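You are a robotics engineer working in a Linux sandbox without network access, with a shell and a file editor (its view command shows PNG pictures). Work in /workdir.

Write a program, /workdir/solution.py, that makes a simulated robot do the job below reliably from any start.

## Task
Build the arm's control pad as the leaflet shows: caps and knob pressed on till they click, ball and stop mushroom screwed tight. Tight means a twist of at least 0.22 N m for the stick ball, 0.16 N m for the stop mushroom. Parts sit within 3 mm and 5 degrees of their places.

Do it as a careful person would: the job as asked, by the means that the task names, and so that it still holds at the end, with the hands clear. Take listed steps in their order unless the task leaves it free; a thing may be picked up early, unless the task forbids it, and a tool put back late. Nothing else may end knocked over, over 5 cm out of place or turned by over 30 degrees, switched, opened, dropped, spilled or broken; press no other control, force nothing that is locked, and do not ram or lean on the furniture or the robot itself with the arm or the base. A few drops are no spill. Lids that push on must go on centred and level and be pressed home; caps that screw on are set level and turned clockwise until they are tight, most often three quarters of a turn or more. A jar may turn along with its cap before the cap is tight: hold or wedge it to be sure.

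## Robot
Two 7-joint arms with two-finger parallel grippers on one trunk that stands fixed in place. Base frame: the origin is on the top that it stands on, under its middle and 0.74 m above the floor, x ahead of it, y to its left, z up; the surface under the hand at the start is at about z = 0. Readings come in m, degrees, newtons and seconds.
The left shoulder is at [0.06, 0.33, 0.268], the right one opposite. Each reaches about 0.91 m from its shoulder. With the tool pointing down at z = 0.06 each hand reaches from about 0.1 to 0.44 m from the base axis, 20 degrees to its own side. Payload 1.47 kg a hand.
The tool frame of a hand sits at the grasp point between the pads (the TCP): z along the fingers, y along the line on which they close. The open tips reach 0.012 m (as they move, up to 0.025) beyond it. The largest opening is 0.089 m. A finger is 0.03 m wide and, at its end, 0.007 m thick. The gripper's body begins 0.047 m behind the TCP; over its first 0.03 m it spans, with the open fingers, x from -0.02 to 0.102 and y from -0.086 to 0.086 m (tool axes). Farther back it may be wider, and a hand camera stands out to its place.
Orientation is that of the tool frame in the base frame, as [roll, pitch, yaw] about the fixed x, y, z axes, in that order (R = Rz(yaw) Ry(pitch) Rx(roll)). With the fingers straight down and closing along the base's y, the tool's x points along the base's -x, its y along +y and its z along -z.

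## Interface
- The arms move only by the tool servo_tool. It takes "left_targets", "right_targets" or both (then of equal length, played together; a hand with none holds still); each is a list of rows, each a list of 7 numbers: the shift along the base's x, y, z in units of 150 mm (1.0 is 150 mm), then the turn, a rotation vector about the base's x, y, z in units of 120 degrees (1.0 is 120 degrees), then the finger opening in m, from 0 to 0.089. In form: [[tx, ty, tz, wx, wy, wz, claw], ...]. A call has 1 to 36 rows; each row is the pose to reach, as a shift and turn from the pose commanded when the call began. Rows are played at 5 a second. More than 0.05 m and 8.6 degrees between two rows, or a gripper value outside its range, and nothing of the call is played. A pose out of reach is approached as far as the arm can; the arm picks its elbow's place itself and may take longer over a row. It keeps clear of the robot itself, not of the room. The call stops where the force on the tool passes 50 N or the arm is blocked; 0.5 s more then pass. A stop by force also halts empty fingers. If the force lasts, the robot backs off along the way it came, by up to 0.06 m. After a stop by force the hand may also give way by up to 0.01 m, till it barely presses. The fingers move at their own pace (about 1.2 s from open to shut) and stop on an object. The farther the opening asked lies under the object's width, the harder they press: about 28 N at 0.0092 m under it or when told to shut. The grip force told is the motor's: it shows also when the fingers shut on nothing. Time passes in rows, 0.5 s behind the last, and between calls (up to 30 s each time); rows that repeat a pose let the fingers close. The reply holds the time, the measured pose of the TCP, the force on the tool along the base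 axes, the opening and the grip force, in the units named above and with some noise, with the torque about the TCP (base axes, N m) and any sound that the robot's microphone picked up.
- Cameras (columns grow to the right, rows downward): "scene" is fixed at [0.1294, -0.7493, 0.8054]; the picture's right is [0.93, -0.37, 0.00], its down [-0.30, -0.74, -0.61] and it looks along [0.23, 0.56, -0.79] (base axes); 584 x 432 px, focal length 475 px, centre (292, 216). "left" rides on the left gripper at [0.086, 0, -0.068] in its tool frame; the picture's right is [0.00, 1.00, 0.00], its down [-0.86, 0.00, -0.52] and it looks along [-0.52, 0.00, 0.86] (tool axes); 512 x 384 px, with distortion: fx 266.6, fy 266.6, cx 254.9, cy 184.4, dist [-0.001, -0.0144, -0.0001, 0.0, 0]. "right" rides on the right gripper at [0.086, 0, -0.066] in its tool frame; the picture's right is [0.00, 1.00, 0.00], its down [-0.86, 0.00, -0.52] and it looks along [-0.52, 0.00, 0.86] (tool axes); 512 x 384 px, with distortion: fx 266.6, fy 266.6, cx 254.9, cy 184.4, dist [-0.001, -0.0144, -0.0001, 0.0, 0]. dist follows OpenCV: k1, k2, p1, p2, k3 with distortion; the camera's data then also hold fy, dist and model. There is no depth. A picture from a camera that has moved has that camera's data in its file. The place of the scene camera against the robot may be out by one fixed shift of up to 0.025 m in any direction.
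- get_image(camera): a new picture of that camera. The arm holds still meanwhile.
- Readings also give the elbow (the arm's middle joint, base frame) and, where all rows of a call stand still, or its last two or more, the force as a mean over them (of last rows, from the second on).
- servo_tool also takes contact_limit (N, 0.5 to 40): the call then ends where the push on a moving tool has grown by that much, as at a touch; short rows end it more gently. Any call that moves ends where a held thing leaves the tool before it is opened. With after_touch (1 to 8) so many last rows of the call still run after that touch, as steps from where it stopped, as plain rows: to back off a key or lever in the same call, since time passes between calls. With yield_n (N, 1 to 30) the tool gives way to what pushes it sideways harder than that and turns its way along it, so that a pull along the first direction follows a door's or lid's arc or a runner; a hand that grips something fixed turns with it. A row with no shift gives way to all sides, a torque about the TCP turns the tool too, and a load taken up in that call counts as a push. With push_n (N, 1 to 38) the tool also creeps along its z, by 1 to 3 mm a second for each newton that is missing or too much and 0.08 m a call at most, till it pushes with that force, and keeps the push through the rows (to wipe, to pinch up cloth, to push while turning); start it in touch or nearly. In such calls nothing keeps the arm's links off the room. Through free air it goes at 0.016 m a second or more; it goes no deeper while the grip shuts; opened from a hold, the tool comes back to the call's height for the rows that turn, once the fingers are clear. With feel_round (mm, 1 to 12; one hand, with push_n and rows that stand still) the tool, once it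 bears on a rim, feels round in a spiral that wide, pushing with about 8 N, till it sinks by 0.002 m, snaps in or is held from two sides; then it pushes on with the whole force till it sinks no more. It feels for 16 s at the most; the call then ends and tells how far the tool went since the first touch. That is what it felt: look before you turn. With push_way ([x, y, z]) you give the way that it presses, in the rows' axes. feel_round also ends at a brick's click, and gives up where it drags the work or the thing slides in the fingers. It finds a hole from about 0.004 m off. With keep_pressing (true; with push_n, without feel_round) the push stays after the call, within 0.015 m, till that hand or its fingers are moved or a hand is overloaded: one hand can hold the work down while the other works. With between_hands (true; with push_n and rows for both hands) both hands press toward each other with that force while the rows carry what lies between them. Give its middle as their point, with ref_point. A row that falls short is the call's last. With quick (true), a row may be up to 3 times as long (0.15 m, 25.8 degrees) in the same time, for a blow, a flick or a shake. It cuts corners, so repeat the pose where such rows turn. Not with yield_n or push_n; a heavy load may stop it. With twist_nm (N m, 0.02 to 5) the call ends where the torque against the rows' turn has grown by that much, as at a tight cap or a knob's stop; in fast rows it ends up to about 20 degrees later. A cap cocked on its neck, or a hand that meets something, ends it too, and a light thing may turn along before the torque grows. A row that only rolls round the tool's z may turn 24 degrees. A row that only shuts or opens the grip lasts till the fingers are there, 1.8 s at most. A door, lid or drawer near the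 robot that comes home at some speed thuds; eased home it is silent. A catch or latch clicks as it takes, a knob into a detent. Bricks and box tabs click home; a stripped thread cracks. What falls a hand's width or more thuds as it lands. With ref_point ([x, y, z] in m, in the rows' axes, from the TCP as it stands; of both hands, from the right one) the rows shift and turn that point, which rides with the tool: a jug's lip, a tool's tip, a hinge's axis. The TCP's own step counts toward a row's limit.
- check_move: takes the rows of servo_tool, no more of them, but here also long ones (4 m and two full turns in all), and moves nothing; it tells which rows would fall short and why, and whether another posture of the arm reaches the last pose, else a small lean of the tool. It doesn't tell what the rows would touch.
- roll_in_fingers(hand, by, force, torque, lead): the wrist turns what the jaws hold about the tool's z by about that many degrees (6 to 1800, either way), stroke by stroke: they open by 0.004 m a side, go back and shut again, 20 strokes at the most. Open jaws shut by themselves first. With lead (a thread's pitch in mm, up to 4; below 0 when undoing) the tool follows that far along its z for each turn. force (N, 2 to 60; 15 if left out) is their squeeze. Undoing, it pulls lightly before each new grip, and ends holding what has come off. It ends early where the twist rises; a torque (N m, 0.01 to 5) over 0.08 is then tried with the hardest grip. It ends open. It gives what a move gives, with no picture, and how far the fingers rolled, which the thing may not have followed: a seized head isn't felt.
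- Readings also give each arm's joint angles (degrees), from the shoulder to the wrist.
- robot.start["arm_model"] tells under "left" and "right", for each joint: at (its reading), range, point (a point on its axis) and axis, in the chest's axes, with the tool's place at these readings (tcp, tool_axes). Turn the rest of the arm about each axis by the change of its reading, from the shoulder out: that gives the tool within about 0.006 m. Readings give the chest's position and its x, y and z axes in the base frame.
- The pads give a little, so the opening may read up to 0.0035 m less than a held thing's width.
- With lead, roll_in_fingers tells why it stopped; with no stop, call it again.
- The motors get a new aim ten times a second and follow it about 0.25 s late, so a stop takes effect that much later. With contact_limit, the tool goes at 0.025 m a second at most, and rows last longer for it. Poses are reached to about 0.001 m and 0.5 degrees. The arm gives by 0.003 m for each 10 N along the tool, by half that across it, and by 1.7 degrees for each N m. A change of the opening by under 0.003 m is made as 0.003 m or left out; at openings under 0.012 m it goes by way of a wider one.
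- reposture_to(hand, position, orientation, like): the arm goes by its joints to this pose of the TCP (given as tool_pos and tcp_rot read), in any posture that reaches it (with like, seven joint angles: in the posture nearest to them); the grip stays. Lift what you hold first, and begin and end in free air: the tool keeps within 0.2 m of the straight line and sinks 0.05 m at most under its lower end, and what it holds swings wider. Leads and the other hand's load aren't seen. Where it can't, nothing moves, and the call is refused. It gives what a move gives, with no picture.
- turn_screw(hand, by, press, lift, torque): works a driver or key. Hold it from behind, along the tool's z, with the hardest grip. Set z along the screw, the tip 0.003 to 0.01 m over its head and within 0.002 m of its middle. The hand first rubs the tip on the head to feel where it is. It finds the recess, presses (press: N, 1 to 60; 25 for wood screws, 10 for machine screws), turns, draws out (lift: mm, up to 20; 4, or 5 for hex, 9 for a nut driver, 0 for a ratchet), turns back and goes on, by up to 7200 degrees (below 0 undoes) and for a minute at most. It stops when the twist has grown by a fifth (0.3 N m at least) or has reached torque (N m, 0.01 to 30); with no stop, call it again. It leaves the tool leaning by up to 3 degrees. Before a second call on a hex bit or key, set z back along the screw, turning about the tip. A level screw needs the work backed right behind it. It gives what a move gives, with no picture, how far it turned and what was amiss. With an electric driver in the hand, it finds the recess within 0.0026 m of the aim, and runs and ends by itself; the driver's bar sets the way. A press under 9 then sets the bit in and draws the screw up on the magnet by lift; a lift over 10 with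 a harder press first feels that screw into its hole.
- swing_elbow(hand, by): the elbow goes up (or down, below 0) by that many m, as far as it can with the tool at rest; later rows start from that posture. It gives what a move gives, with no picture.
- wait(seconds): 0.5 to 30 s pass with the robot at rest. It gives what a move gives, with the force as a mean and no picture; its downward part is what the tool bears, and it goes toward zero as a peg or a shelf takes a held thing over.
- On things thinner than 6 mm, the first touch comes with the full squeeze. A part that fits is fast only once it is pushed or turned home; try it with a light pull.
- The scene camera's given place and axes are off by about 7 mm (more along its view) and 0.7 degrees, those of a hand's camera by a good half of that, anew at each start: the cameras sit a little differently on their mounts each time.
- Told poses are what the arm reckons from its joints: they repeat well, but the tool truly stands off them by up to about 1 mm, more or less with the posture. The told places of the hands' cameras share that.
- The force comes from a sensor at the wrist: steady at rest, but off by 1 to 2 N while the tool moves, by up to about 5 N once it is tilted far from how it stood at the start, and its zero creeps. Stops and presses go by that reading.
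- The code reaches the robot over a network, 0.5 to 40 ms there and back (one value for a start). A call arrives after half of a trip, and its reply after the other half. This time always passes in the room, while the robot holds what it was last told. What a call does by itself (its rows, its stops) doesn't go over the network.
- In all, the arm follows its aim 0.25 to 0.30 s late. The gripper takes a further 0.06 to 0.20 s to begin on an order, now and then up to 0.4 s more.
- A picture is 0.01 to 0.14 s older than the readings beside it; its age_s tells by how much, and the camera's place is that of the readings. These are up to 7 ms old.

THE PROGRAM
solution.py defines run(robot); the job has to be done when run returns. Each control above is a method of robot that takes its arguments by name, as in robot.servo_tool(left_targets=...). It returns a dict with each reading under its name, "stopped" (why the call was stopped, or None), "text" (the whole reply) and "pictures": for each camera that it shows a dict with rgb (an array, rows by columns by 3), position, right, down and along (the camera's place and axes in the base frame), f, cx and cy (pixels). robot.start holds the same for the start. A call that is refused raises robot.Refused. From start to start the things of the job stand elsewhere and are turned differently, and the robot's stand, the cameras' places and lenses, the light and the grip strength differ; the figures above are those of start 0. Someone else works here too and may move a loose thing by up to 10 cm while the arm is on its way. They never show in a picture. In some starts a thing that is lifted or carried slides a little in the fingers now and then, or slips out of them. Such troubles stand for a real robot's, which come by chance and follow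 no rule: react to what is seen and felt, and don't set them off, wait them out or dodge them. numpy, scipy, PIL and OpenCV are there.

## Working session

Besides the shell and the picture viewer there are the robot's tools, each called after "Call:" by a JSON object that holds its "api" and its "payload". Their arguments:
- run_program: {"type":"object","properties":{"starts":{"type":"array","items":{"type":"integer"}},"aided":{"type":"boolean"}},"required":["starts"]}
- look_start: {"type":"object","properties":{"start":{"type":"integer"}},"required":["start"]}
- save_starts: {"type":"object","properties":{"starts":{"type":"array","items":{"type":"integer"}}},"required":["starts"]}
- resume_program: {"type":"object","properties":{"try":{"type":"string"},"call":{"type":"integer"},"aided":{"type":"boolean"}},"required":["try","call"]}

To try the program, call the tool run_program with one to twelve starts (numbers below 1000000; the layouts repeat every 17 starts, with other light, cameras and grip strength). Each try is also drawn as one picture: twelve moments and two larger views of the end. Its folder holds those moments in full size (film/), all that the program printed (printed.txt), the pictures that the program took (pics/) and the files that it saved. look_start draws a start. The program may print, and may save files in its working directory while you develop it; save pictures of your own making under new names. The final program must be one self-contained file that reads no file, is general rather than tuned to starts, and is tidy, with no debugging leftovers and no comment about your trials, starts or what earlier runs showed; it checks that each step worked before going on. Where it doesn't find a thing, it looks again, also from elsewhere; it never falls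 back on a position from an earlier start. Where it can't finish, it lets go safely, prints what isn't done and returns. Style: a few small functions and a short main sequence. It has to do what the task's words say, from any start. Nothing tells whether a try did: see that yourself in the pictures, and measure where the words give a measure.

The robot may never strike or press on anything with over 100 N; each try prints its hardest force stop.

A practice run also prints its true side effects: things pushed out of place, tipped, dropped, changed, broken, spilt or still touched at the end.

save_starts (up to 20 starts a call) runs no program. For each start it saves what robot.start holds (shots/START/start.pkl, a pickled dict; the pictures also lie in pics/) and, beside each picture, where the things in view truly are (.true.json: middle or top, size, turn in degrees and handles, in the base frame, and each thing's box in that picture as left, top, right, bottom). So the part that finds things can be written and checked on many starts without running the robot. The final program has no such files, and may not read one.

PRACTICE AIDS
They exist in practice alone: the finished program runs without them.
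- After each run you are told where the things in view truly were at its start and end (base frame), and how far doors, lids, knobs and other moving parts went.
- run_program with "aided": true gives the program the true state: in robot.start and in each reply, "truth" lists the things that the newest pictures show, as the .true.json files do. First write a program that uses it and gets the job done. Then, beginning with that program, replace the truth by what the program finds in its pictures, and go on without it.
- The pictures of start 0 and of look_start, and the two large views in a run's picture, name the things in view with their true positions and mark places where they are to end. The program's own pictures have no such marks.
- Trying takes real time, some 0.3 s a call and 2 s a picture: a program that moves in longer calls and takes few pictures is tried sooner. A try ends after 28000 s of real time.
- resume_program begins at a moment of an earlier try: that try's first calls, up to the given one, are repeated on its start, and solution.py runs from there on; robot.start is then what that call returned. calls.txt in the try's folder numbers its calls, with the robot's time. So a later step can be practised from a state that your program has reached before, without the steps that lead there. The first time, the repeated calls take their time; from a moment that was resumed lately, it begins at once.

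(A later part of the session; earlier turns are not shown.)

View /workdir/tmp/a.png

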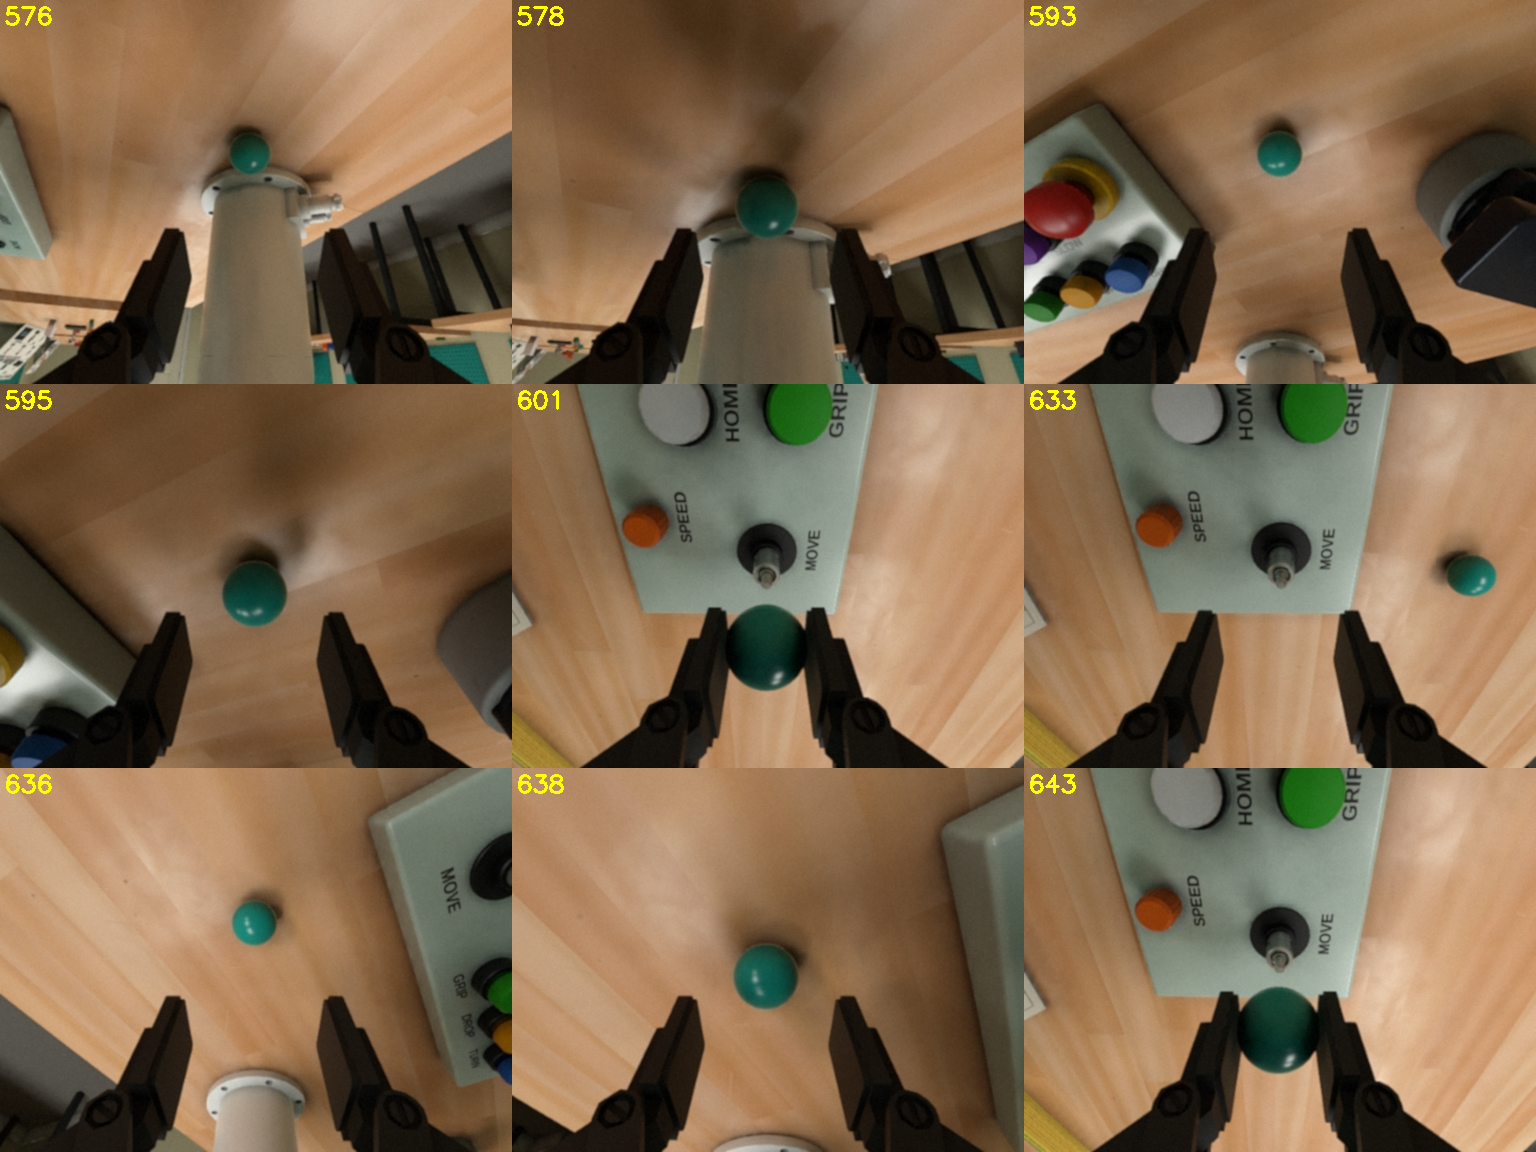

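Call:
{"api": "run_program", "payload": {"starts": [412,413,414,415,416,5017,5018,5019,5020,5021,5022,5023]}}

```text
start 412: the program ran to its end; ended at 778 s after 461 calls; force stops 0; side effects: none; picture: runs/042_start412/film.png
truly, at the start (base frame, m): pad console middle [0.352, -0.212, 0.04], turned -97.0 degrees; button ring middle [0.187, -0.252, 0.006], turned -13.0 degrees; button ring middle [0.161, 0.135, 0.006], turned 166.0 degrees; button ring middle [0.349, 0.156, 0.006], turned 14.0 degrees; button ring middle [0.118, -0.082, 0.006], turned 53.0 degrees; button ring middle [0.35, -0.006, 0.006], turned 31.0 degrees; dust disc middle [0.221, -0.001, 0.006], turned 85.0 degrees; stick sleeve middle [0.273, -0.408, 0.011], turned 8.0 degrees; stop collar middle [0.252, -0.546, 0.006], turned 17.0 degrees; button cap middle [0.184, -0.152, 0.01], turned 74.0 degrees; button cap middle [0.553, -0.478, 0.01], turned 68.0 degrees; button cap middle [0.497, -0.132, 0.01], turned -82.0 degrees; button cap middle [0.484, -0.184, 0.01], turned 157.0 degrees; button cap middle [0.508, 0.005, 0.01], turned 59.0 degrees; stick ball middle [0.49, -0.464, 0.016], turned 87.0 degrees; stop mushroom middle [0.431, -0.455, 0.014], turned 90.0 degrees
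truly, at the end (base frame, m): pad console middle [0.352, -0.212, 0.04], turned -97.0 degrees; button ring middle [0.317, -0.207, 0.042], turned 38.0 degrees; button ring middle [0.31, -0.257, 0.042], turned 163.0 degrees; button ring middle [0.304, -0.306, 0.042], turned 38.0 degrees; button ring middle [0.368, -0.264, 0.042], turned 49.0 degrees; button ring middle [0.374, -0.214, 0.042], turned 67.0 degrees; dust disc middle [0.341, -0.125, 0.042], turned -75.0 degrees; stick sleeve middle [0.341, -0.125, 0.059], turned -67.0 degrees; stop collar middle [0.374, -0.327, 0.042], turned 148.0 degrees; button cap middle [0.316, -0.207, 0.055], turned 101.0 degrees; button cap middle [0.31, -0.257, 0.055], turned 178.0 degrees; button cap middle [0.304, -0.306, 0.055], turned -23.0 degrees; button cap middle [0.374, -0.214, 0.055], turned -159.0 degrees; button cap middle [0.368, -0.264, 0.055], turned 106.0 degrees; stick ball middle [0.341, -0.124, 0.085], turned -23.0 degrees; stop mushroom middle [0.374, -0.327, 0.063], turned -167.0 degrees
Trying again: the ring is not where it was seen.
Trying again: the ring is not where it was seen.
The control pad is built.

start 413: the program ran to its end; ended at 846 s after 498 calls; force stops 0; side effects: none; picture: runs/042_start413/film.png
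truly, at the start (base frame, m): pad console middle [0.316, 0.163, 0.04], turned -134.0 degrees; button ring middle [0.357, 0.015, 0.006], turned -178.0 degrees; button ring middle [0.173, 0.303, 0.006], turned -51.0 degrees; button ring middle [0.516, 0.464, 0.006], turned 114.0 degrees; button ring middle [0.475, 0.133, 0.006], turned -3.0 degrees; dust disc middle [0.281, 0.397, 0.006], turned 60.0 degrees; stick sleeve middle [0.175, -0.083, 0.011], turned -137.0 degrees; button cap middle [0.24, 0.276, 0.01], turned -70.0 degrees; button cap middle [0.185, 0.204, 0.01], turned 62.0 degrees; button cap middle [0.125, 0.032, 0.01], turned 170.0 degrees; button cap middle [0.531, 0.283, 0.01], turned -61.0 degrees; stick ball middle [0.222, -0.06, 0.016], turned -146.0 degrees; stop mushroom middle [0.304, -0.053, 0.014], turned -34.0 degrees; speed knob middle [0.525, 0.349, 0.01], turned -79.0 degrees; leaflet middle [0.549, -0.025, 0.133], turned -140.0 degrees
truly, at the end (base frame, m): pad console middle [0.316, 0.164, 0.04], turned -135.0 degrees; button ring middle [0.297, 0.113, 0.042], turned -124.0 degrees; button ring middle [0.29, 0.189, 0.042], turned 7.0 degrees; button ring middle [0.255, 0.153, 0.042], turned 144.0 degrees; button ring middle [0.221, 0.118, 0.042], turned 106.0 degrees; button ring middle [0.332, 0.148, 0.042], turned 59.0 degrees; dust disc middle [0.36, 0.239, 0.042], turned -92.0 degrees; stick sleeve middle [0.36, 0.239, 0.059], turned -129.0 degrees; stop collar middle [0.263, 0.058, 0.042], turned -95.0 degrees; button cap middle [0.29, 0.189, 0.055], turned -8.0 degrees; button cap middle [0.255, 0.153, 0.055], turned 152.0 degrees; button cap middle [0.22, 0.118, 0.055], turned -178.0 degrees; button cap middle [0.331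, 0.148, 0.055], turned 150.0 degrees; button cap middle [0.296, 0.113, 0.055], turned 20.0 degrees; stick ball middle [0.36, 0.24, 0.085], turned 120.0 degrees; stop mushroom middle [0.263, 0.059, 0.063], turned -136.0 degrees
The control pad is built.

start 414: the program ran to its end; ended at 863 s after 514 calls; force stops 0; side effects: none; picture: runs/042_start414/film.png
truly, at the start (base frame, m): pad console middle [0.347, 0.111, 0.04], turned -135.0 degrees; button ring middle [0.145, -0.081, 0.006], turned 152.0 degrees; button ring middle [0.497, 0.444, 0.006], turned 77.0 degrees; button ring middle [0.413, 0.466, 0.006], turned -122.0 degrees; button ring middle [0.464, 0.297, 0.006], turned -25.0 degrees; button ring middle [0.65, 0.243, 0.006], turned -31.0 degrees; dust disc middle [0.532, 0.213, 0.006], turned 39.0 degrees; stick sleeve middle [0.124, 0.105, 0.011], turned -83.0 degrees; stop collar middle [0.192, -0.03, 0.006], turned -43.0 degrees; button cap middle [0.294, 0.234, 0.01], turned 93.0 degrees; button cap middle [0.174, -0.189, 0.01], turned 142.0 degrees; button cap middle [0.209, 0.207, 0.01], turned 52.0 degrees; button cap middle [0.377, -0.042, 0.01], turned 56.0 degrees; button cap middle [0.505, 0.089, 0.01], turned 114.0 degrees; stick ball middle [0.113, 0.022, 0.016], turned 148.0 degrees; stop mushroom middle [0.039, -0.146, 0.014], turned 109.0 degrees
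truly, at the end (base frame, m): pad console middle [0.348, 0.111, 0.04], turned -135.0 degrees; button ring middle [0.363, 0.096, 0.042], turned -55.0 degrees; button ring middle [0.322, 0.137, 0.042], turned 108.0 degrees; button ring middle [0.287, 0.101, 0.042], turned -98.0 degrees; button ring middle [0.329, 0.061, 0.042], turned 25.0 degrees; button ring middle [0.252, 0.066, 0.042], turned 23.0 degrees; dust disc middle [0.392, 0.187, 0.042], turned -104.0 degrees; stick sleeve middle [0.392, 0.187, 0.059], turned -142.0 degrees; stop collar middle [0.294, 0.006, 0.042], turned 113.0 degrees; button cap middle [0.322, 0.137, 0.055], turned 20.0 degrees; button cap middle [0.287, 0.101, 0.055], turned 11.0 degrees; button cap middle [0.252, 0.066, 0.055], turned 135.0 degrees; button cap middle [0.363, 0.096, 0.055], turned 150.0 degrees; button cap middle [0.328, 0.06, 0.055], turned 178.0 degrees; stick ball middle [0.392, 0.187, 0.085], turned -49.0 degrees; stop mushroom middle [0.295, 0.006, 0.063], turned -109.0 degrees
Trying again: the white cap does not go onto the HOME post.
Trying again: the amber cap is no longer in the fingers.
Trying again: the amber cap is not where it was seen.
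The control pad is built.

start 415: the program ran to its end; ended at 812 s after 491 calls; force stops 0; side effects: none; picture: runs/042_start415/film.png
truly, at the start (base frame, m): pad console middle [0.34, -0.221, 0.04], turned -88.0 degrees; button ring middle [0.552, -0.514, 0.006], turned 4.0 degrees; button ring middle [0.153, 0.077, 0.006], turned 173.0 degrees; button ring middle [0.173, -0.216, 0.006], turned 14.0 degrees; button ring middle [0.276, 0.054, 0.006], turned -101.0 degrees; button ring middle [0.481, -0.062, 0.006], turned -179.0 degrees; dust disc middle [0.287, 0.134, 0.006], turned 52.0 degrees; stick sleeve middle [0.076, -0.494, 0.011], turned -116.0 degrees; stop collar middle [0.206, -0.394, 0.006], turned -59.0 degrees; button cap middle [0.211, -0.153, 0.01], turned 29.0 degrees; button cap middle [0.374, -0.569, 0.01], turned -64.0 degrees; button cap middle [0.497, -0.236, 0.01], turned 138.0 degrees; button cap middle [0.313, -0.571, 0.01], turned 102.0 degrees; button cap middle [0.45, 0.021, 0.01], turned 13.0 degrees; stick ball middle [0.29, -0.432, 0.016], turned 83.0 degrees; stop mushroom middle [0.484, -0.382, 0.014], turned 64.0 degrees
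truly, at the end (base frame, m): pad console middle [0.34, -0.221, 0.04], turned -88.0 degrees; button ring middle [0.306, -0.322, 0.042], turned 96.0 degrees; button ring middle [0.305, -0.272, 0.042], turned -172.0 degrees; button ring middle [0.363, -0.271, 0.042], turned 50.0 degrees; button ring middle [0.304, -0.222, 0.042], turned -71.0 degrees; button ring middle [0.361, -0.221, 0.042], turned -48.0 degrees; dust disc middle [0.316, -0.137, 0.042], turned -102.0 degrees; stick sleeve middle [0.315, -0.138, 0.059], turned -124.0 degrees; stop collar middle [0.379, -0.332, 0.042], turned 56.0 degrees; button cap middle [0.304, -0.222, 0.055], turned -40.0 degrees; button cap middle [0.305, -0.272, 0.055], turned 64.0 degrees; button cap middle [0.306, -0.322, 0.055], turned 137.0 degrees; button cap middle [0.362, -0.221, 0.055], turned -143.0 degrees; button cap middle [0.363, -0.271, 0.055], turned 62.0 degrees; stick ball middle [0.315, -0.137, 0.085], turned -21.0 degrees; stop mushroom middle [0.379, -0.332, 0.063], turned -161.0 degrees
The control pad is built.

start 416: the program ran to its end; ended at 850 s after 502 calls; force stops 0; side effects: none; picture: runs/042_start416/film.png
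truly, at the start (base frame, m): pad console middle [0.354, -0.201, 0.04], turned -91.0 degrees; button ring middle [0.083, -0.246, 0.006], turned 40.0 degrees; button ring middle [0.315, 0.055, 0.006], turned -5.0 degrees; button ring middle [0.444, 0.158, 0.006], turned -86.0 degrees; button ring middle [0.484, -0.029, 0.006], turned -127.0 degrees; button ring middle [0.478, 0.098, 0.006], turned -84.0 degrees; dust disc middle [0.145, 0.038, 0.006], turned -83.0 degrees; stick sleeve middle [0.52, -0.397, 0.011], turned 91.0 degrees; stop collar middle [0.496, -0.222, 0.006], turned 1.0 degrees; button cap middle [0.101, -0.1, 0.01], turned 124.0 degrees; button cap middle [0.432, -0.598, 0.01], turned -153.0 degrees; button cap middle [0.083, 0.052, 0.01], turned 88.0 degrees; button cap middle [0.223, -0.104, 0.01], turned -3.0 degrees; stick ball middle [0.393, -0.438, 0.016], turned -107.0 degrees; stop mushroom middle [0.291, -0.528, 0.014], turned -178.0 degrees; speed knob middle [0.421, 0.024, 0.01], turned 132.0 degrees
truly, at the end (base frame, m): pad console middle [0.354, -0.201, 0.04], turned -91.0 degrees; button ring middle [0.376, -0.201, 0.042], turned 28.0 degrees; button ring middle [0.318, -0.2, 0.042], turned -47.0 degrees; button ring middle [0.317, -0.25, 0.042], turned -88.0 degrees; button ring middle [0.376, -0.25, 0.042], turned -80.0 degrees; dust disc middle [0.333, -0.115, 0.042], turned 115.0 degrees; stick sleeve middle [0.333, -0.116, 0.059], turned 29.0 degrees; stop collar middle [0.389, -0.314, 0.042], turned 45.0 degrees; button cap middle [0.318, -0.2, 0.055], turned 143.0 degrees; button cap middle [0.318, -0.25, 0.055], turned -18.0 degrees; button cap middle [0.317, -0.3, 0.055], turned 108.0 degrees; button cap middle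 [0.376, -0.201, 0.055], turned -169.0 degrees; button cap middle [0.376, -0.251, 0.055], turned 51.0 degrees; stick ball middle [0.333, -0.116, 0.085], turned 152.0 degrees; stop mushroom middle [0.389, -0.313, 0.063], turned -42.0 degrees; speed knob middle [0.407, -0.139, 0.05], turned -4.0 degrees
Trying again: the ring is not where it was seen.
Trying again: the ring is no longer in the fingers.
The control pad is built.

start 5017: the program ran to its end; ended at 836 s after 488 calls; force stops 0; side effects: none; picture: runs/042_start5017/film.png
truly, at the start (base frame, m): pad console middle [0.36, -0.25, 0.04], turned -90.0 degrees; button ring middle [0.465, -0.499, 0.006], turned 49.0 degrees; button ring middle [0.489, 0.042, 0.006], turned -97.0 degrees; button ring middle [0.185, 0.036, 0.006], turned 126.0 degrees; button ring middle [0.251, -0.431, 0.006], turned -6.0 degrees; button ring middle [0.51, -0.288, 0.006], turned -35.0 degrees; dust disc middle [0.307, -0.012, 0.006], turned 176.0 degrees; stick sleeve middle [0.199, -0.239, 0.011], turned -47.0 degrees; stop collar middle [0.38, -0.535, 0.006], turned -121.0 degrees; button cap middle [0.226, -0.159, 0.01], turned 65.0 degrees; button cap middle [0.348, -0.458, 0.01], turned 79.0 degrees; button cap middle [0.196, -0.372, 0.01], turned -175.0 degrees; button cap middle [0.25, 0.067, 0.01], turned 82.0 degrees; stick ball middle [0.217, -0.315, 0.016], turned 50.0 degrees; stop mushroom middle [0.507, -0.38, 0.014], turned -75.0 degrees; speed knob middle [0.5, -0.171, 0.01], turned -127.0 degrees
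truly, at the end (base frame, m): pad console middle [0.36, -0.25, 0.04], turned -90.0 degrees; button ring middle [0.324, -0.25, 0.042], turned 163.0 degrees; button ring middle [0.324, -0.35, 0.042], turned -47.0 degrees; button ring middle [0.324, -0.299, 0.042], turned 145.0 degrees; button ring middle [0.382, -0.3, 0.042], turned 171.0 degrees; button ring middle [0.382, -0.249, 0.042], turned 11.0 degrees; dust disc middle [0.338, -0.165, 0.042], turned 33.0 degrees; stick sleeve middle [0.338, -0.164, 0.059], turned -168.0 degrees; stop collar middle [0.396, -0.362, 0.042], turned 2.0 degrees; button cap middle [0.324, -0.25, 0.055], turned 111.0 degrees; button cap middle [0.324, -0.3, 0.055], turned -137.0 degrees; button cap middle [0.324, -0.35, 0.055], turned -171.0 degrees; button cap middle [0.382, -0.25, 0.055], turned -68.0 degrees; button cap middle [0.382, -0.3, 0.055], turned 107.0 degrees; stick ball middle [0.338, -0.165, 0.085], turned -71.0 degrees; stop mushroom middle [0.396, -0.362, 0.063], turned 28.0 degrees
Trying again: the green cap is not where it was seen.
Trying again: the green cap is not where it was seen.
The control pad is built.

start 5018: the program ran to its end; ended at 560 s after 389 calls; force stops 0; side effects: none; picture: runs/042_start5018/film.png
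truly, at the start (base frame, m): pad console middle [0.356, -0.3, 0.04], turned -90.0 degrees; button ring middle [0.42, -0.484, 0.006], turned -52.0 degrees; button ring middle [0.5, -0.289, 0.006], turned -138.0 degrees; button ring middle [0.369, -0.104, 0.006], turned -122.0 degrees; button ring middle [0.476, -0.129, 0.006], turned -88.0 degrees; button ring middle [0.445, 0.007, 0.006], turned -85.0 degrees; dust disc middle [0.341, 0.148, 0.006], turned -129.0 degrees; stick sleeve middle [0.246, -0.032, 0.011], turned 9.0 degrees; stop collar middle [0.206, -0.618, 0.006], turned -59.0 degrees; button cap middle [0.162, -0.194, 0.01], turned 61.0 degrees; button cap middle [0.309, -0.057, 0.01], turned 148.0 degrees; button cap middle [0.384, -0.58, 0.01], turned -152.0 degrees; button cap middle [0.579, 0.012, 0.01], turned -65.0 degrees; stick ball middle [0.235, -0.499, 0.016], turned 21.0 degrees; stop mushroom middle [0.177, -0.267, 0.014], turned -163.0 degrees; speed knob middle [0.443, -0.07, 0.01], turned -71.0 degrees
truly, at the end (base frame, m): pad console middle [0.356, -0.3, 0.04], turned -90.0 degrees; button ring middle [0.32, -0.349, 0.042], turned 132.0 degrees; button ring middle [0.378, -0.35, 0.042], turned 158.0 degrees; button ring middle [0.378, -0.299, 0.042], turned -108.0 degrees; button ring middle [0.32, -0.3, 0.042], turned -167.0 degrees; button ring middle [0.32, -0.4, 0.042], turned -37.0 degrees; dust disc middle [0.341, 0.148, 0.006], turned -129.0 degrees; stick sleeve middle [0.246, -0.032, 0.011], turned 9.0 degrees; stop collar middle [0.206, -0.618, 0.006], turned -59.0 degrees; button cap middle [0.162, -0.194, 0.01], turned 61.0 degrees; button cap middle [0.309, -0.057, 0.01], turned 148.0 degrees; button cap middle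 [0.378, -0.3, 0.055], turned -24.0 degrees; button cap middle [0.381, -0.351, 0.057], turned -58.0 degrees; stick ball middle [0.235, -0.499, 0.016], turned 21.0 degrees; stop mushroom middle [0.177, -0.267, 0.014], turned -163.0 degrees; speed knob middle [0.443, -0.07, 0.01], turned -71.0 degrees
Trying again: the ring is not where it was seen.
Trying again: the purple cap is no longer in the fingers.
Trying again: the right hand was stopped on its way up (stopped in row 1 (right hand): the held thing left the tool; the commanded pose is now the measured one).
Stopped: no purple cap is in sight. Not done: purple cap on SLOW, green cap on GRIP, amber cap on DROP, blue cap on TURN, knob on SPEED, collar on STOP, mushroom on STOP, dust disc on MOVE, sleeve on MOVE, ball on MOVE

start 5019: the program ran to its end; ended at 1284 s after 876 calls; force stops 0; side effects: none; picture: runs/042_start5019/film.png
truly, at the start (base frame, m): pad console middle [0.352, -0.212, 0.04], turned -97.0 degrees; button ring middle [0.187, -0.252, 0.006], turned -13.0 degrees; button ring middle [0.161, 0.135, 0.006], turned 166.0 degrees; button ring middle [0.349, 0.156, 0.006], turned 14.0 degrees; button ring middle [0.118, -0.082, 0.006], turned 53.0 degrees; button ring middle [0.35, -0.006, 0.006], turned 31.0 degrees; dust disc middle [0.221, -0.001, 0.006], turned 85.0 degrees; stick sleeve middle [0.273, -0.408, 0.011], turned 8.0 degrees; button cap middle [0.184, -0.152, 0.01], turned 74.0 degrees; button cap middle [0.553, -0.478, 0.01], turned 68.0 degrees; button cap middle [0.497, -0.132, 0.01], turned -82.0 degrees; button cap middle [0.484, -0.184, 0.01], turned 157.0 degrees; button cap middle [0.508, 0.005, 0.01], turned 59.0 degrees; stick ball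 middle [0.49, -0.464, 0.016], turned 87.0 degrees; stop mushroom middle [0.431, -0.455, 0.014], turned 90.0 degrees; speed knob middle [0.159, 0.022, 0.01], turned -14.0 degrees
truly, at the end (base frame, m): pad console middle [0.352, -0.212, 0.04], turned -97.0 degrees; button ring middle [0.316, -0.207, 0.042], turned -112.0 degrees; button ring middle [0.31, -0.257, 0.042], turned 156.0 degrees; button ring middle [0.304, -0.307, 0.042], turned 38.0 degrees; button ring middle [0.368, -0.264, 0.042], turned 36.0 degrees; button ring middle [0.374, -0.214, 0.042], turned 66.0 degrees; dust disc middle [0.341, -0.124, 0.042], turned -74.0 degrees; stick sleeve middle [0.341, -0.125, 0.059], turned -64.0 degrees; stop collar middle [0.374, -0.327, 0.042], turned 156.0 degrees; button cap middle [0.316, -0.207, 0.055], turned 101.0 degrees; button cap middle [0.31, -0.257, 0.055], turned 178.0 degrees; button cap middle [0.304, -0.306, 0.055], turned -22.0 degrees; button cap middle [0.374, -0.214, 0.055], turned -159.0 degrees; button cap middle [0.368, -0.264, 0.055], turned 105.0 degrees; stick ball middle [0.186, -0.099, 0.017], turned -152.0 degrees; stop mushroom middle [0.374, -0.327, 0.063], turned 139.0 degrees
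Trying again: the ring has moved in the fingers.
Trying again: the ring is not where it was seen.
Trying again: the ring is not where it was seen.
Trying again: the ball does not go onto the MOVE post.
Trying again: the ball is no longer in the fingers.
Trying again: the ball does not go onto the MOVE post.
Trying again: the ball does not go onto the MOVE post.
Trying again: the ball does not go onto the MOVE post.
Trying again: the ball does not go onto the MOVE post.
Trying again: the ball does not go onto the MOVE post.
Trying again: the ball does not go onto the MOVE post.
Trying again: the ball does not go onto the MOVE post.
Trying again: the ball has moved in the fingers.
Stopped: the ball does not get home on the MOVE post. Not done: ball on MOVE

start 5020: the program ran to its end; ended at 838 s after 489 calls; force stops 0; side effects: none; picture: runs/042_start5020/film.png
truly, at the start (base frame, m): pad console middle [0.316, 0.163, 0.04], turned -134.0 degrees; button ring middle [0.358, 0.014, 0.006], turned -178.0 degrees; button ring middle [0.173, 0.303, 0.006], turned -51.0 degrees; button ring middle [0.516, 0.464, 0.006], turned 114.0 degrees; button ring middle [-0.088, 0.108, 0.006], turned -64.0 degrees; button ring middle [0.475, 0.133, 0.006], turned -3.0 degrees; dust disc middle [0.281, 0.397, 0.006], turned 60.0 degrees; stick sleeve middle [0.175, -0.083, 0.011], turned -137.0 degrees; stop collar middle [0.097, 0.166, 0.006], turned 140.0 degrees; button cap middle [0.24, 0.276, 0.01], turned -70.0 degrees; button cap middle [0.185, 0.204, 0.01], turned 62.0 degrees; button cap middle [0.125, 0.032, 0.01], turned 170.0 degrees; button cap middle [0.068, 0.081, 0.01], turned 166.0 degrees; button cap middle [0.532, 0.283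, 0.01], turned -61.0 degrees; stick ball middle [0.222, -0.06, 0.016], turned -146.0 degrees; stop mushroom middle [0.304, -0.053, 0.014], turned -34.0 degrees
truly, at the end (base frame, m): pad console middle [0.316, 0.164, 0.04], turned -134.0 degrees; button ring middle [0.296, 0.112, 0.042], turned -125.0 degrees; button ring middle [0.29, 0.188, 0.042], turned 8.0 degrees; button ring middle [0.22, 0.117, 0.042], turned 144.0 degrees; button ring middle [0.256, 0.153, 0.042], turned 106.0 degrees; button ring middle [0.332, 0.149, 0.042], turned 59.0 degrees; dust disc middle [0.359, 0.239, 0.042], turned -91.0 degrees; stick sleeve middle [0.36, 0.24, 0.059], turned -129.0 degrees; stop collar middle [0.264, 0.058, 0.042], turned -96.0 degrees; button cap middle [0.29, 0.189, 0.055], turned -7.0 degrees; button cap middle [0.255, 0.153, 0.055], turned 152.0 degrees; button cap middle [0.22, 0.117, 0.055], turned -178.0 degrees; button cap middle [0.332, 0.148, 0.055], turned 150.0 degrees; button cap middle [0.297, 0.112, 0.055], turned 31.0 degrees; stick ball middle [0.359, 0.24, 0.085], turned 62.0 degrees; stop mushroom middle [0.263, 0.058, 0.063], turned -136.0 degrees
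The control pad is built.

start 5021: the program ran to its end; ended at 783 s after 465 calls; force stops 0; side effects: none; picture: runs/042_start5021/film.png
truly, at the start (base frame, m): pad console middle [0.347, 0.111, 0.04], turned -135.0 degrees; button ring middle [0.145, -0.081, 0.006], turned 152.0 degrees; button ring middle [0.497, 0.444, 0.006], turned 77.0 degrees; button ring middle [0.413, 0.466, 0.006], turned -122.0 degrees; button ring middle [0.464, 0.297, 0.006], turned -25.0 degrees; button ring middle [0.65, 0.243, 0.006], turned -31.0 degrees; dust disc middle [0.532, 0.213, 0.006], turned 39.0 degrees; stick sleeve middle [0.124, 0.105, 0.011], turned -83.0 degrees; stop collar middle [0.192, -0.03, 0.006], turned -43.0 degrees; button cap middle [0.294, 0.234, 0.01], turned 93.0 degrees; button cap middle [0.174, -0.189, 0.01], turned 142.0 degrees; button cap middle [0.209, 0.207, 0.01], turned 52.0 degrees; button cap middle [0.377, -0.042, 0.01], turned 56.0 degrees; button cap middle [0.505, 0.089, 0.01], turned 114.0 degrees; stick ball middle [0.113, 0.022, 0.016], turned 148.0 degrees; stop mushroom middle [0.039, -0.146, 0.014], turned 109.0 degrees
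truly, at the end (base frame, m): pad console middle [0.348, 0.111, 0.04], turned -135.0 degrees; button ring middle [0.252, 0.066, 0.042], turned -55.0 degrees; button ring middle [0.323, 0.137, 0.042], turned 108.0 degrees; button ring middle [0.287, 0.101, 0.042], turned -98.0 degrees; button ring middle [0.329, 0.06, 0.042], turned 26.0 degrees; button ring middle [0.364, 0.096, 0.042], turned 23.0 degrees; dust disc middle [0.392, 0.187, 0.042], turned -103.0 degrees; stick sleeve middle [0.391, 0.187, 0.059], turned -142.0 degrees; stop collar middle [0.295, 0.006, 0.042], turned 113.0 degrees; button cap middle [0.322, 0.137, 0.055], turned 20.0 degrees; button cap middle [0.287, 0.101, 0.055], turned -95.0 degrees; button cap middle [0.252, 0.065, 0.055], turned 136.0 degrees; button cap middle [0.363, 0.096, 0.055], turned -179.0 degrees; button cap middle [0.328, 0.06, 0.055], turned 178.0 degrees; stick ball middle [0.392, 0.187, 0.085], turned -81.0 degrees; stop mushroom middle [0.295, 0.006, 0.063], turned -144.0 degrees
The control pad is built.

start 5022: the program ran to its end; ended at 843 s after 497 calls; force stops 0; side effects: none; picture: runs/042_start5022/film.png
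truly, at the start (base frame, m): pad console middle [0.34, -0.221, 0.04], turned -88.0 degrees; button ring middle [0.552, -0.514, 0.006], turned 4.0 degrees; button ring middle [0.153, 0.077, 0.006], turned 173.0 degrees; button ring middle [0.173, -0.216, 0.006], turned 14.0 degrees; button ring middle [0.276, 0.054, 0.006], turned -101.0 degrees; button ring middle [0.481, -0.062, 0.006], turned -179.0 degrees; dust disc middle [0.287, 0.134, 0.006], turned 52.0 degrees; stick sleeve middle [0.076, -0.494, 0.011], turned -116.0 degrees; stop collar middle [0.206, -0.394, 0.006], turned -59.0 degrees; button cap middle [0.211, -0.153, 0.01], turned 29.0 degrees; button cap middle [0.374, -0.569, 0.01], turned -64.0 degrees; button cap middle [0.497, -0.236, 0.01], turned 138.0 degrees; button cap middle [0.313, -0.571, 0.01], turned 102.0 degrees; button cap middle [0.45, 0.021, 0.01], turned 13.0 degrees; stick ball middle [0.29, -0.432, 0.016], turned 83.0 degrees; stop mushroom middle [0.484, -0.382, 0.014], turned 64.0 degrees
truly, at the end (base frame, m): pad console middle [0.34, -0.221, 0.04], turned -88.0 degrees; button ring middle [0.307, -0.322, 0.042], turned 96.0 degrees; button ring middle [0.304, -0.223, 0.042], turned -172.0 degrees; button ring middle [0.306, -0.272, 0.042], turned 69.0 degrees; button ring middle [0.364, -0.271, 0.042], turned -64.0 degrees; button ring middle [0.362, -0.22, 0.042], turned -48.0 degrees; dust disc middle [0.315, -0.137, 0.042], turned -101.0 degrees; stop collar middle [0.379, -0.333, 0.042], turned 55.0 degrees; button cap middle [0.304, -0.222, 0.055], turned -39.0 degrees; button cap middle [0.305, -0.272, 0.055], turned 65.0 degrees; button cap middle [0.307, -0.322, 0.055], turned 88.0 degrees; button cap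 middle [0.362, -0.221, 0.055], turned -133.0 degrees; button cap middle [0.363, -0.271, 0.055], turned 63.0 degrees; stick ball middle [0.316, -0.137, 0.085], turned -22.0 degrees; stop mushroom middle [0.379, -0.332, 0.063], turned -164.0 degrees; speed knob middle [0.39, -0.158, 0.05], turned 174.0 degrees
Trying again: the ring is not where it was seen.
Trying again: the collar is not where it was seen.
The control pad is built.

start 5023: the program ran to its end; ended at 814 s after 486 calls; force stops 0; side effects: none; picture: runs/042_start5023/film.png
truly, at the start (base frame, m): pad console middle [0.354, -0.201, 0.04], turned -91.0 degrees; button ring middle [0.083, -0.246, 0.006], turned 40.0 degrees; button ring middle [0.315, 0.055, 0.006], turned -5.0 degrees; button ring middle [0.444, 0.158, 0.006], turned -86.0 degrees; button ring middle [0.484, -0.029, 0.006], turned -127.0 degrees; button ring middle [0.478, 0.098, 0.006], turned -84.0 degrees; dust disc middle [0.145, 0.038, 0.006], turned -83.0 degrees; stick sleeve middle [0.52, -0.397, 0.011], turned 91.0 degrees; stop collar middle [0.496, -0.222, 0.006], turned 1.0 degrees; button cap middle [0.101, -0.1, 0.01], turned 124.0 degrees; button cap middle [0.432, -0.598, 0.01], turned -153.0 degrees; button cap middle [0.083, 0.052, 0.01], turned 88.0 degrees; button cap middle [0.198, -0.38, 0.01], turned 80.0 degrees; button cap middle [0.223, -0.104, 0.01], turned -3.0 degrees; stick ball middle [0.393, -0.438, 0.016], turned -107.0 degrees; stop mushroom middle [0.291, -0.528, 0.014], turned -178.0 degrees
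truly, at the end (base frame, m): pad console middle [0.354, -0.201, 0.04], turned -91.0 degrees; button ring middle [0.317, -0.3, 0.042], turned 39.0 degrees; button ring middle [0.376, -0.251, 0.042], turned 28.0 degrees; button ring middle [0.318, -0.25, 0.042], turned -48.0 degrees; button ring middle [0.376, -0.2, 0.042], turned -82.0 degrees; button ring middle [0.318, -0.2, 0.042], turned -45.0 degrees; dust disc middle [0.333, -0.116, 0.042], turned 117.0 degrees; stick sleeve middle [0.333, -0.116, 0.059], turned 28.0 degrees; stop collar middle [0.389, -0.313, 0.042], turned 45.0 degrees; button cap middle [0.318, -0.2, 0.055], turned 144.0 degrees; button cap middle [0.318, -0.25, 0.055], turned -27.0 degrees; button cap middle [0.317, -0.3, 0.055], turned 92.0 degrees; button cap middle [0.376, -0.201, 0.055], turned -165.0 degrees; button cap middle [0.376, -0.251, 0.055], turned 52.0 degrees; stick ball middle [0.333, -0.115, 0.085], turned 163.0 degrees; stop mushroom middle [0.389, -0.313, 0.063], turned -41.0 degrees
Trying again: the ring is not where it was seen.
The control pad is built.
```

```bash
cd /workdir && for s in 5018 5019 414; do echo == $s; grep -n "" runs/042_start$s/printed.txt | cut -c1-120; done; awk '{printf "%s:%s:%s ", $1,$2,substr($4,1,3)}' runs/042_start5018/calls.txt | cut -d' ' -f185-260; ls runs/042_start5018/pics/*.png | sed 's/.*\///' | tr '\n' ' '
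```

```text
== 5018
1:Trying again: the ring is not where it was seen.
2:Trying again: the purple cap is no longer in the fingers.
3:Trying again: the right hand was stopped on its way up (stopped in row 1 (right hand): the held thing left the tool; t
4:Stopped: no purple cap is in sight. Not done: purple cap on SLOW, green cap on GRIP, amber cap on DROP, blue cap on TU
== 5019
1:Trying again: the ring has moved in the fingers.
2:Trying again: the ring is not where it was seen.
3:Trying again: the ring is not where it was seen.
4:Trying again: the ball does not go onto the MOVE post.
5:Trying again: the ball is no longer in the fingers.
6:Trying again: the ball does not go onto the MOVE post.
7:Trying again: the ball does not go onto the MOVE post.
8:Trying again: the ball does not go onto the MOVE post.
9:Trying again: the ball does not go onto the MOVE post.
10:Trying again: the ball does not go onto the MOVE post.
11:Trying again: the ball does not go onto the MOVE post.
12:Trying again: the ball does not go onto the MOVE post.
13:Trying again: the ball has moved in the fingers.
14:Stopped: the ball does not get home on the MOVE post. Not done: ball on MOVE
== 414
1:Trying again: the white cap does not go onto the HOME post.
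2:Trying again: the amber cap is no longer in the fingers.
3:Trying again: the amber cap is not where it was seen.
4:The control pad is built.
185:248.9:rep 186:250.6:rep 187:252.2:rep 188:253.7:rep 189:255.3:rep 190:255.3:get 191:258.0:rep 192:259.8:ser 193:259.8:get 194:261.6:ser 195:261.6:get 196:264.4:ser 197:266.1:ser 198:267.5:ser 199:269.7:rep 200:271.3:rep 201:271.3:get 202:273.2:ser 203:274.2:ser 204:275.2:ser 205:276.0:rep 206:276.0:get 207:278.1:ser 208:280.7:rep 209:280.7:get 210:282.6:rep 211:283.9:rep 212:283.9:get 213:286.2:rep 214:287.6:rep 215:287.6:get 216:290.0:rep 217:291.7:rep 218:293.3:rep 219:293.3:get 220:295.3:rep 221:297.0:rep 222:298.7:rep 223:300.4:rep 224:302.2:rep 225:302.2:get 226:305.8:rep 227:307.5:rep 228:307.5:get 229:311.0:rep 230:312.7:rep 231:314.2:rep 232:315.6:rep 233:317.1:rep 234:317.1:get 235:319.4:rep 236:321.2:rep 237:323.6:rep 238:323.6:get 239:325.9:rep 240:328.2:rep 241:330.4:rep 242:330.5:get 243:333.6:rep 244:336.0:rep 245:338.4:rep 246:338.5:get 247:341.4:rep 248:343.5:rep 249:343.6:get 250:347.6:rep 251:349.3:rep 252:351.1:rep 253:352.7:rep 254:354.2:rep 255:354.2:get 256:357.9:rep 257:359.5:rep 258:359.5:get 259:362.4:rep 260:364.1:rep
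000_left.png 000_right.png 000_scene.png 001_scene.png 006_right.png 009_right.png 011_right.png 013_right.png 015_right.png 018_right.png 020_right.png 022_right.png 024_right.png 028_right.png 030_right.png 036_right.png 050_right.png 054_right.png 056_right.png 060_right.png 062_right.png 068_right.png 081_right.png 085_right.png 087_right.png 093_right.png 106_right.png 110_right.png 112_right.png 118_right.png 131_right.png 135_right.png 137_right.png 143_right.png 155_right.png 159_right.png 161_right.png 164_right.png 167_right.png 172_right.png 187_right.png 190_right.png 193_right.png 198_right.png 202_right.png 206_right.png 210_right.png 212_right.png 219_right.png 222_right.png 224_right.png 231_right.png 236_right.png 240_right.png 243_right.png 246_right.png 250_right.png 257_right.png 260_right.png 267_right.png 271_right.png 276_right.png 280_right.png 283_right.png 290_right.png 293_right.png 299_right.png 304_left.png 313_left.png 317_left.png 320_left.png 325_right.png 327_right.png 330_right.png 333_right.png 335_right.png 338_right.png 340_right.png 343_right.png 346_right.png 351_right.png 353_right.png 358_right.png 365_right.png 370_right.png 372_right.png 377_right.png 379_right.png 384_right.png 389_right.png 395_right.png 402_right.png 407_right.png 409_right.png 414_left.png 424_left.png 427_left.png 430_left.png 
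```

```bash
cd /workdir && awk '{printf "%s:%s ", $1,substr($4,1,3)}' runs/042_start5019/calls.txt | cut -d' ' -f440-620; ls runs/042_start5019/pics/*.png | sed 's/.*\///' | tail -50 | tr '\n' ' '
```

```text
440:ser 441:ser 442:ser 443:rep 444:get 445:rep 446:ser 447:get 448:ser 449:get 450:ser 451:ser 452:ser 453:rep 454:get 455:ser 456:ser 457:ser 458:ser 459:ser 460:ser 461:ser 462:ser 463:ser 464:ser 465:ser 466:ser 467:ser 468:ser 469:ser 470:ser 471:ser 472:ser 473:ser 474:ser 475:ser 476:ser 477:ser 478:rep 479:ser 480:ser 481:ser 482:ser 483:ser 484:rep 485:get 486:rep 487:ser 488:get 489:ser 490:get 491:ser 492:ser 493:ser 494:rep 495:rep 496:get 497:ser 498:rep 499:get 500:rep 501:get 502:rep 503:get 504:rep 505:get 506:rep 507:rep 508:get 509:rep 510:rep 511:get 512:rep 513:rep 514:rep 515:get 516:rep 517:get 518:rep 519:rep 520:rep 521:get 522:rep 523:rep 524:rep 525:rep 526:get 527:rep 528:rep 529:get 530:rep 531:get 532:rep 533:rep 534:rep 535:rep 536:get 537:rep 538:rep 539:rep 540:rep 541:get 542:rep 543:get 544:rep 545:rep 546:get 547:rep 548:rep 549:rep 550:rep 551:rep 552:get 553:rep 554:rep 555:rep 556:ser 557:get 558:ser 559:get 560:ser 561:ser 562:ser 563:rep 564:ser 565:ser 566:ser 567:ser 568:ser 569:rep 570:ser 571:get 572:ser 573:get 574:ser 575:ser 576:ser 577:rep 578:get 579:ser 580:ser 581:ser 582:ser 583:ser 584:ser 585:ser 586:ser 587:ser 588:ser 589:ser 590:ser 591:ser 592:ser 593:ser 594:ser 595:ser 596:ser 597:ser 598:ser 599:ser 600:ser 601:ser 602:rep 603:ser 604:ser 605:ser 606:ser 607:ser 608:rep 609:get 610:rep 611:ser 612:get 613:ser 614:get 615:ser 616:ser 617:ser 618:rep 619:get 620:ser
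547_right.png 549_right.png 551_right.png 553_right.png 556_right.png 559_right.png 564_right.png 566_right.png 570_right.png 575_right.png 578_right.png 580_right.png 585_right.png 593_right.png 595_right.png 598_right.png 604_left.png 609_right.png 611_right.png 624_right.png 626_right.png 631_right.png 663_right.png 666_right.png 668_right.png 673_right.png 705_right.png 708_right.png 710_right.png 715_right.png 747_right.png 750_right.png 752_right.png 757_right.png 789_right.png 792_right.png 794_right.png 799_right.png 831_right.png 834_right.png 836_right.png 841_right.png 873_right.png 876_right.png 878_right.png 883_right.png 915_right.png 918_right.png 920_right.png 925_right.png 
```

```bash
cd /workdir && cat > tmp/ps.py <<'EOF'
import sys,glob,cv2,numpy as np
ims=[]
for s in sys.argv[1:]:
    r,ii=s.split(':')
    for n in ii.split(','):
        a=cv2.imread(glob.glob(f'runs/{r}/pics/{int(n):03d}_*.png')[0]); a=cv2.resize(a,(512,384)); cv2.putText(a,r[-4:]+' '+n,(4,24),0,.8,(0,255,255),2); ims.append(a)
while len(ims)%3: ims.append(0*ims[0])
cv2.imwrite('tmp/a.png',np.vstack([np.hstack(ims[i:i+3]) for i in range(0,len(ims),3)]))
EOF
python3 tmp/ps.py 042_start5018:212,219,222 042_start5019:492,497 2>/dev/null || ls runs/042_start5019/pics/*.png | sed 's/.*\///' | tail -66 | head -18 | tr '\n' ' '
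```

```text
440_right.png 444_right.png 446_right.png 452_right.png 465_right.png 468_right.png 470_right.png 477_right.png 490_right.png 493_right.png 495_right.png 500_right.png 532_right.png 536_right.png 538_right.png 544_right.png 547_right.png 549_right.png 
```

```bash
cd /workdir && python3 tmp/ps.py 042_start5018:212,219,222 042_start5019:495,500,538,544,593,595,626,631,920
```

```text
(no output)
```

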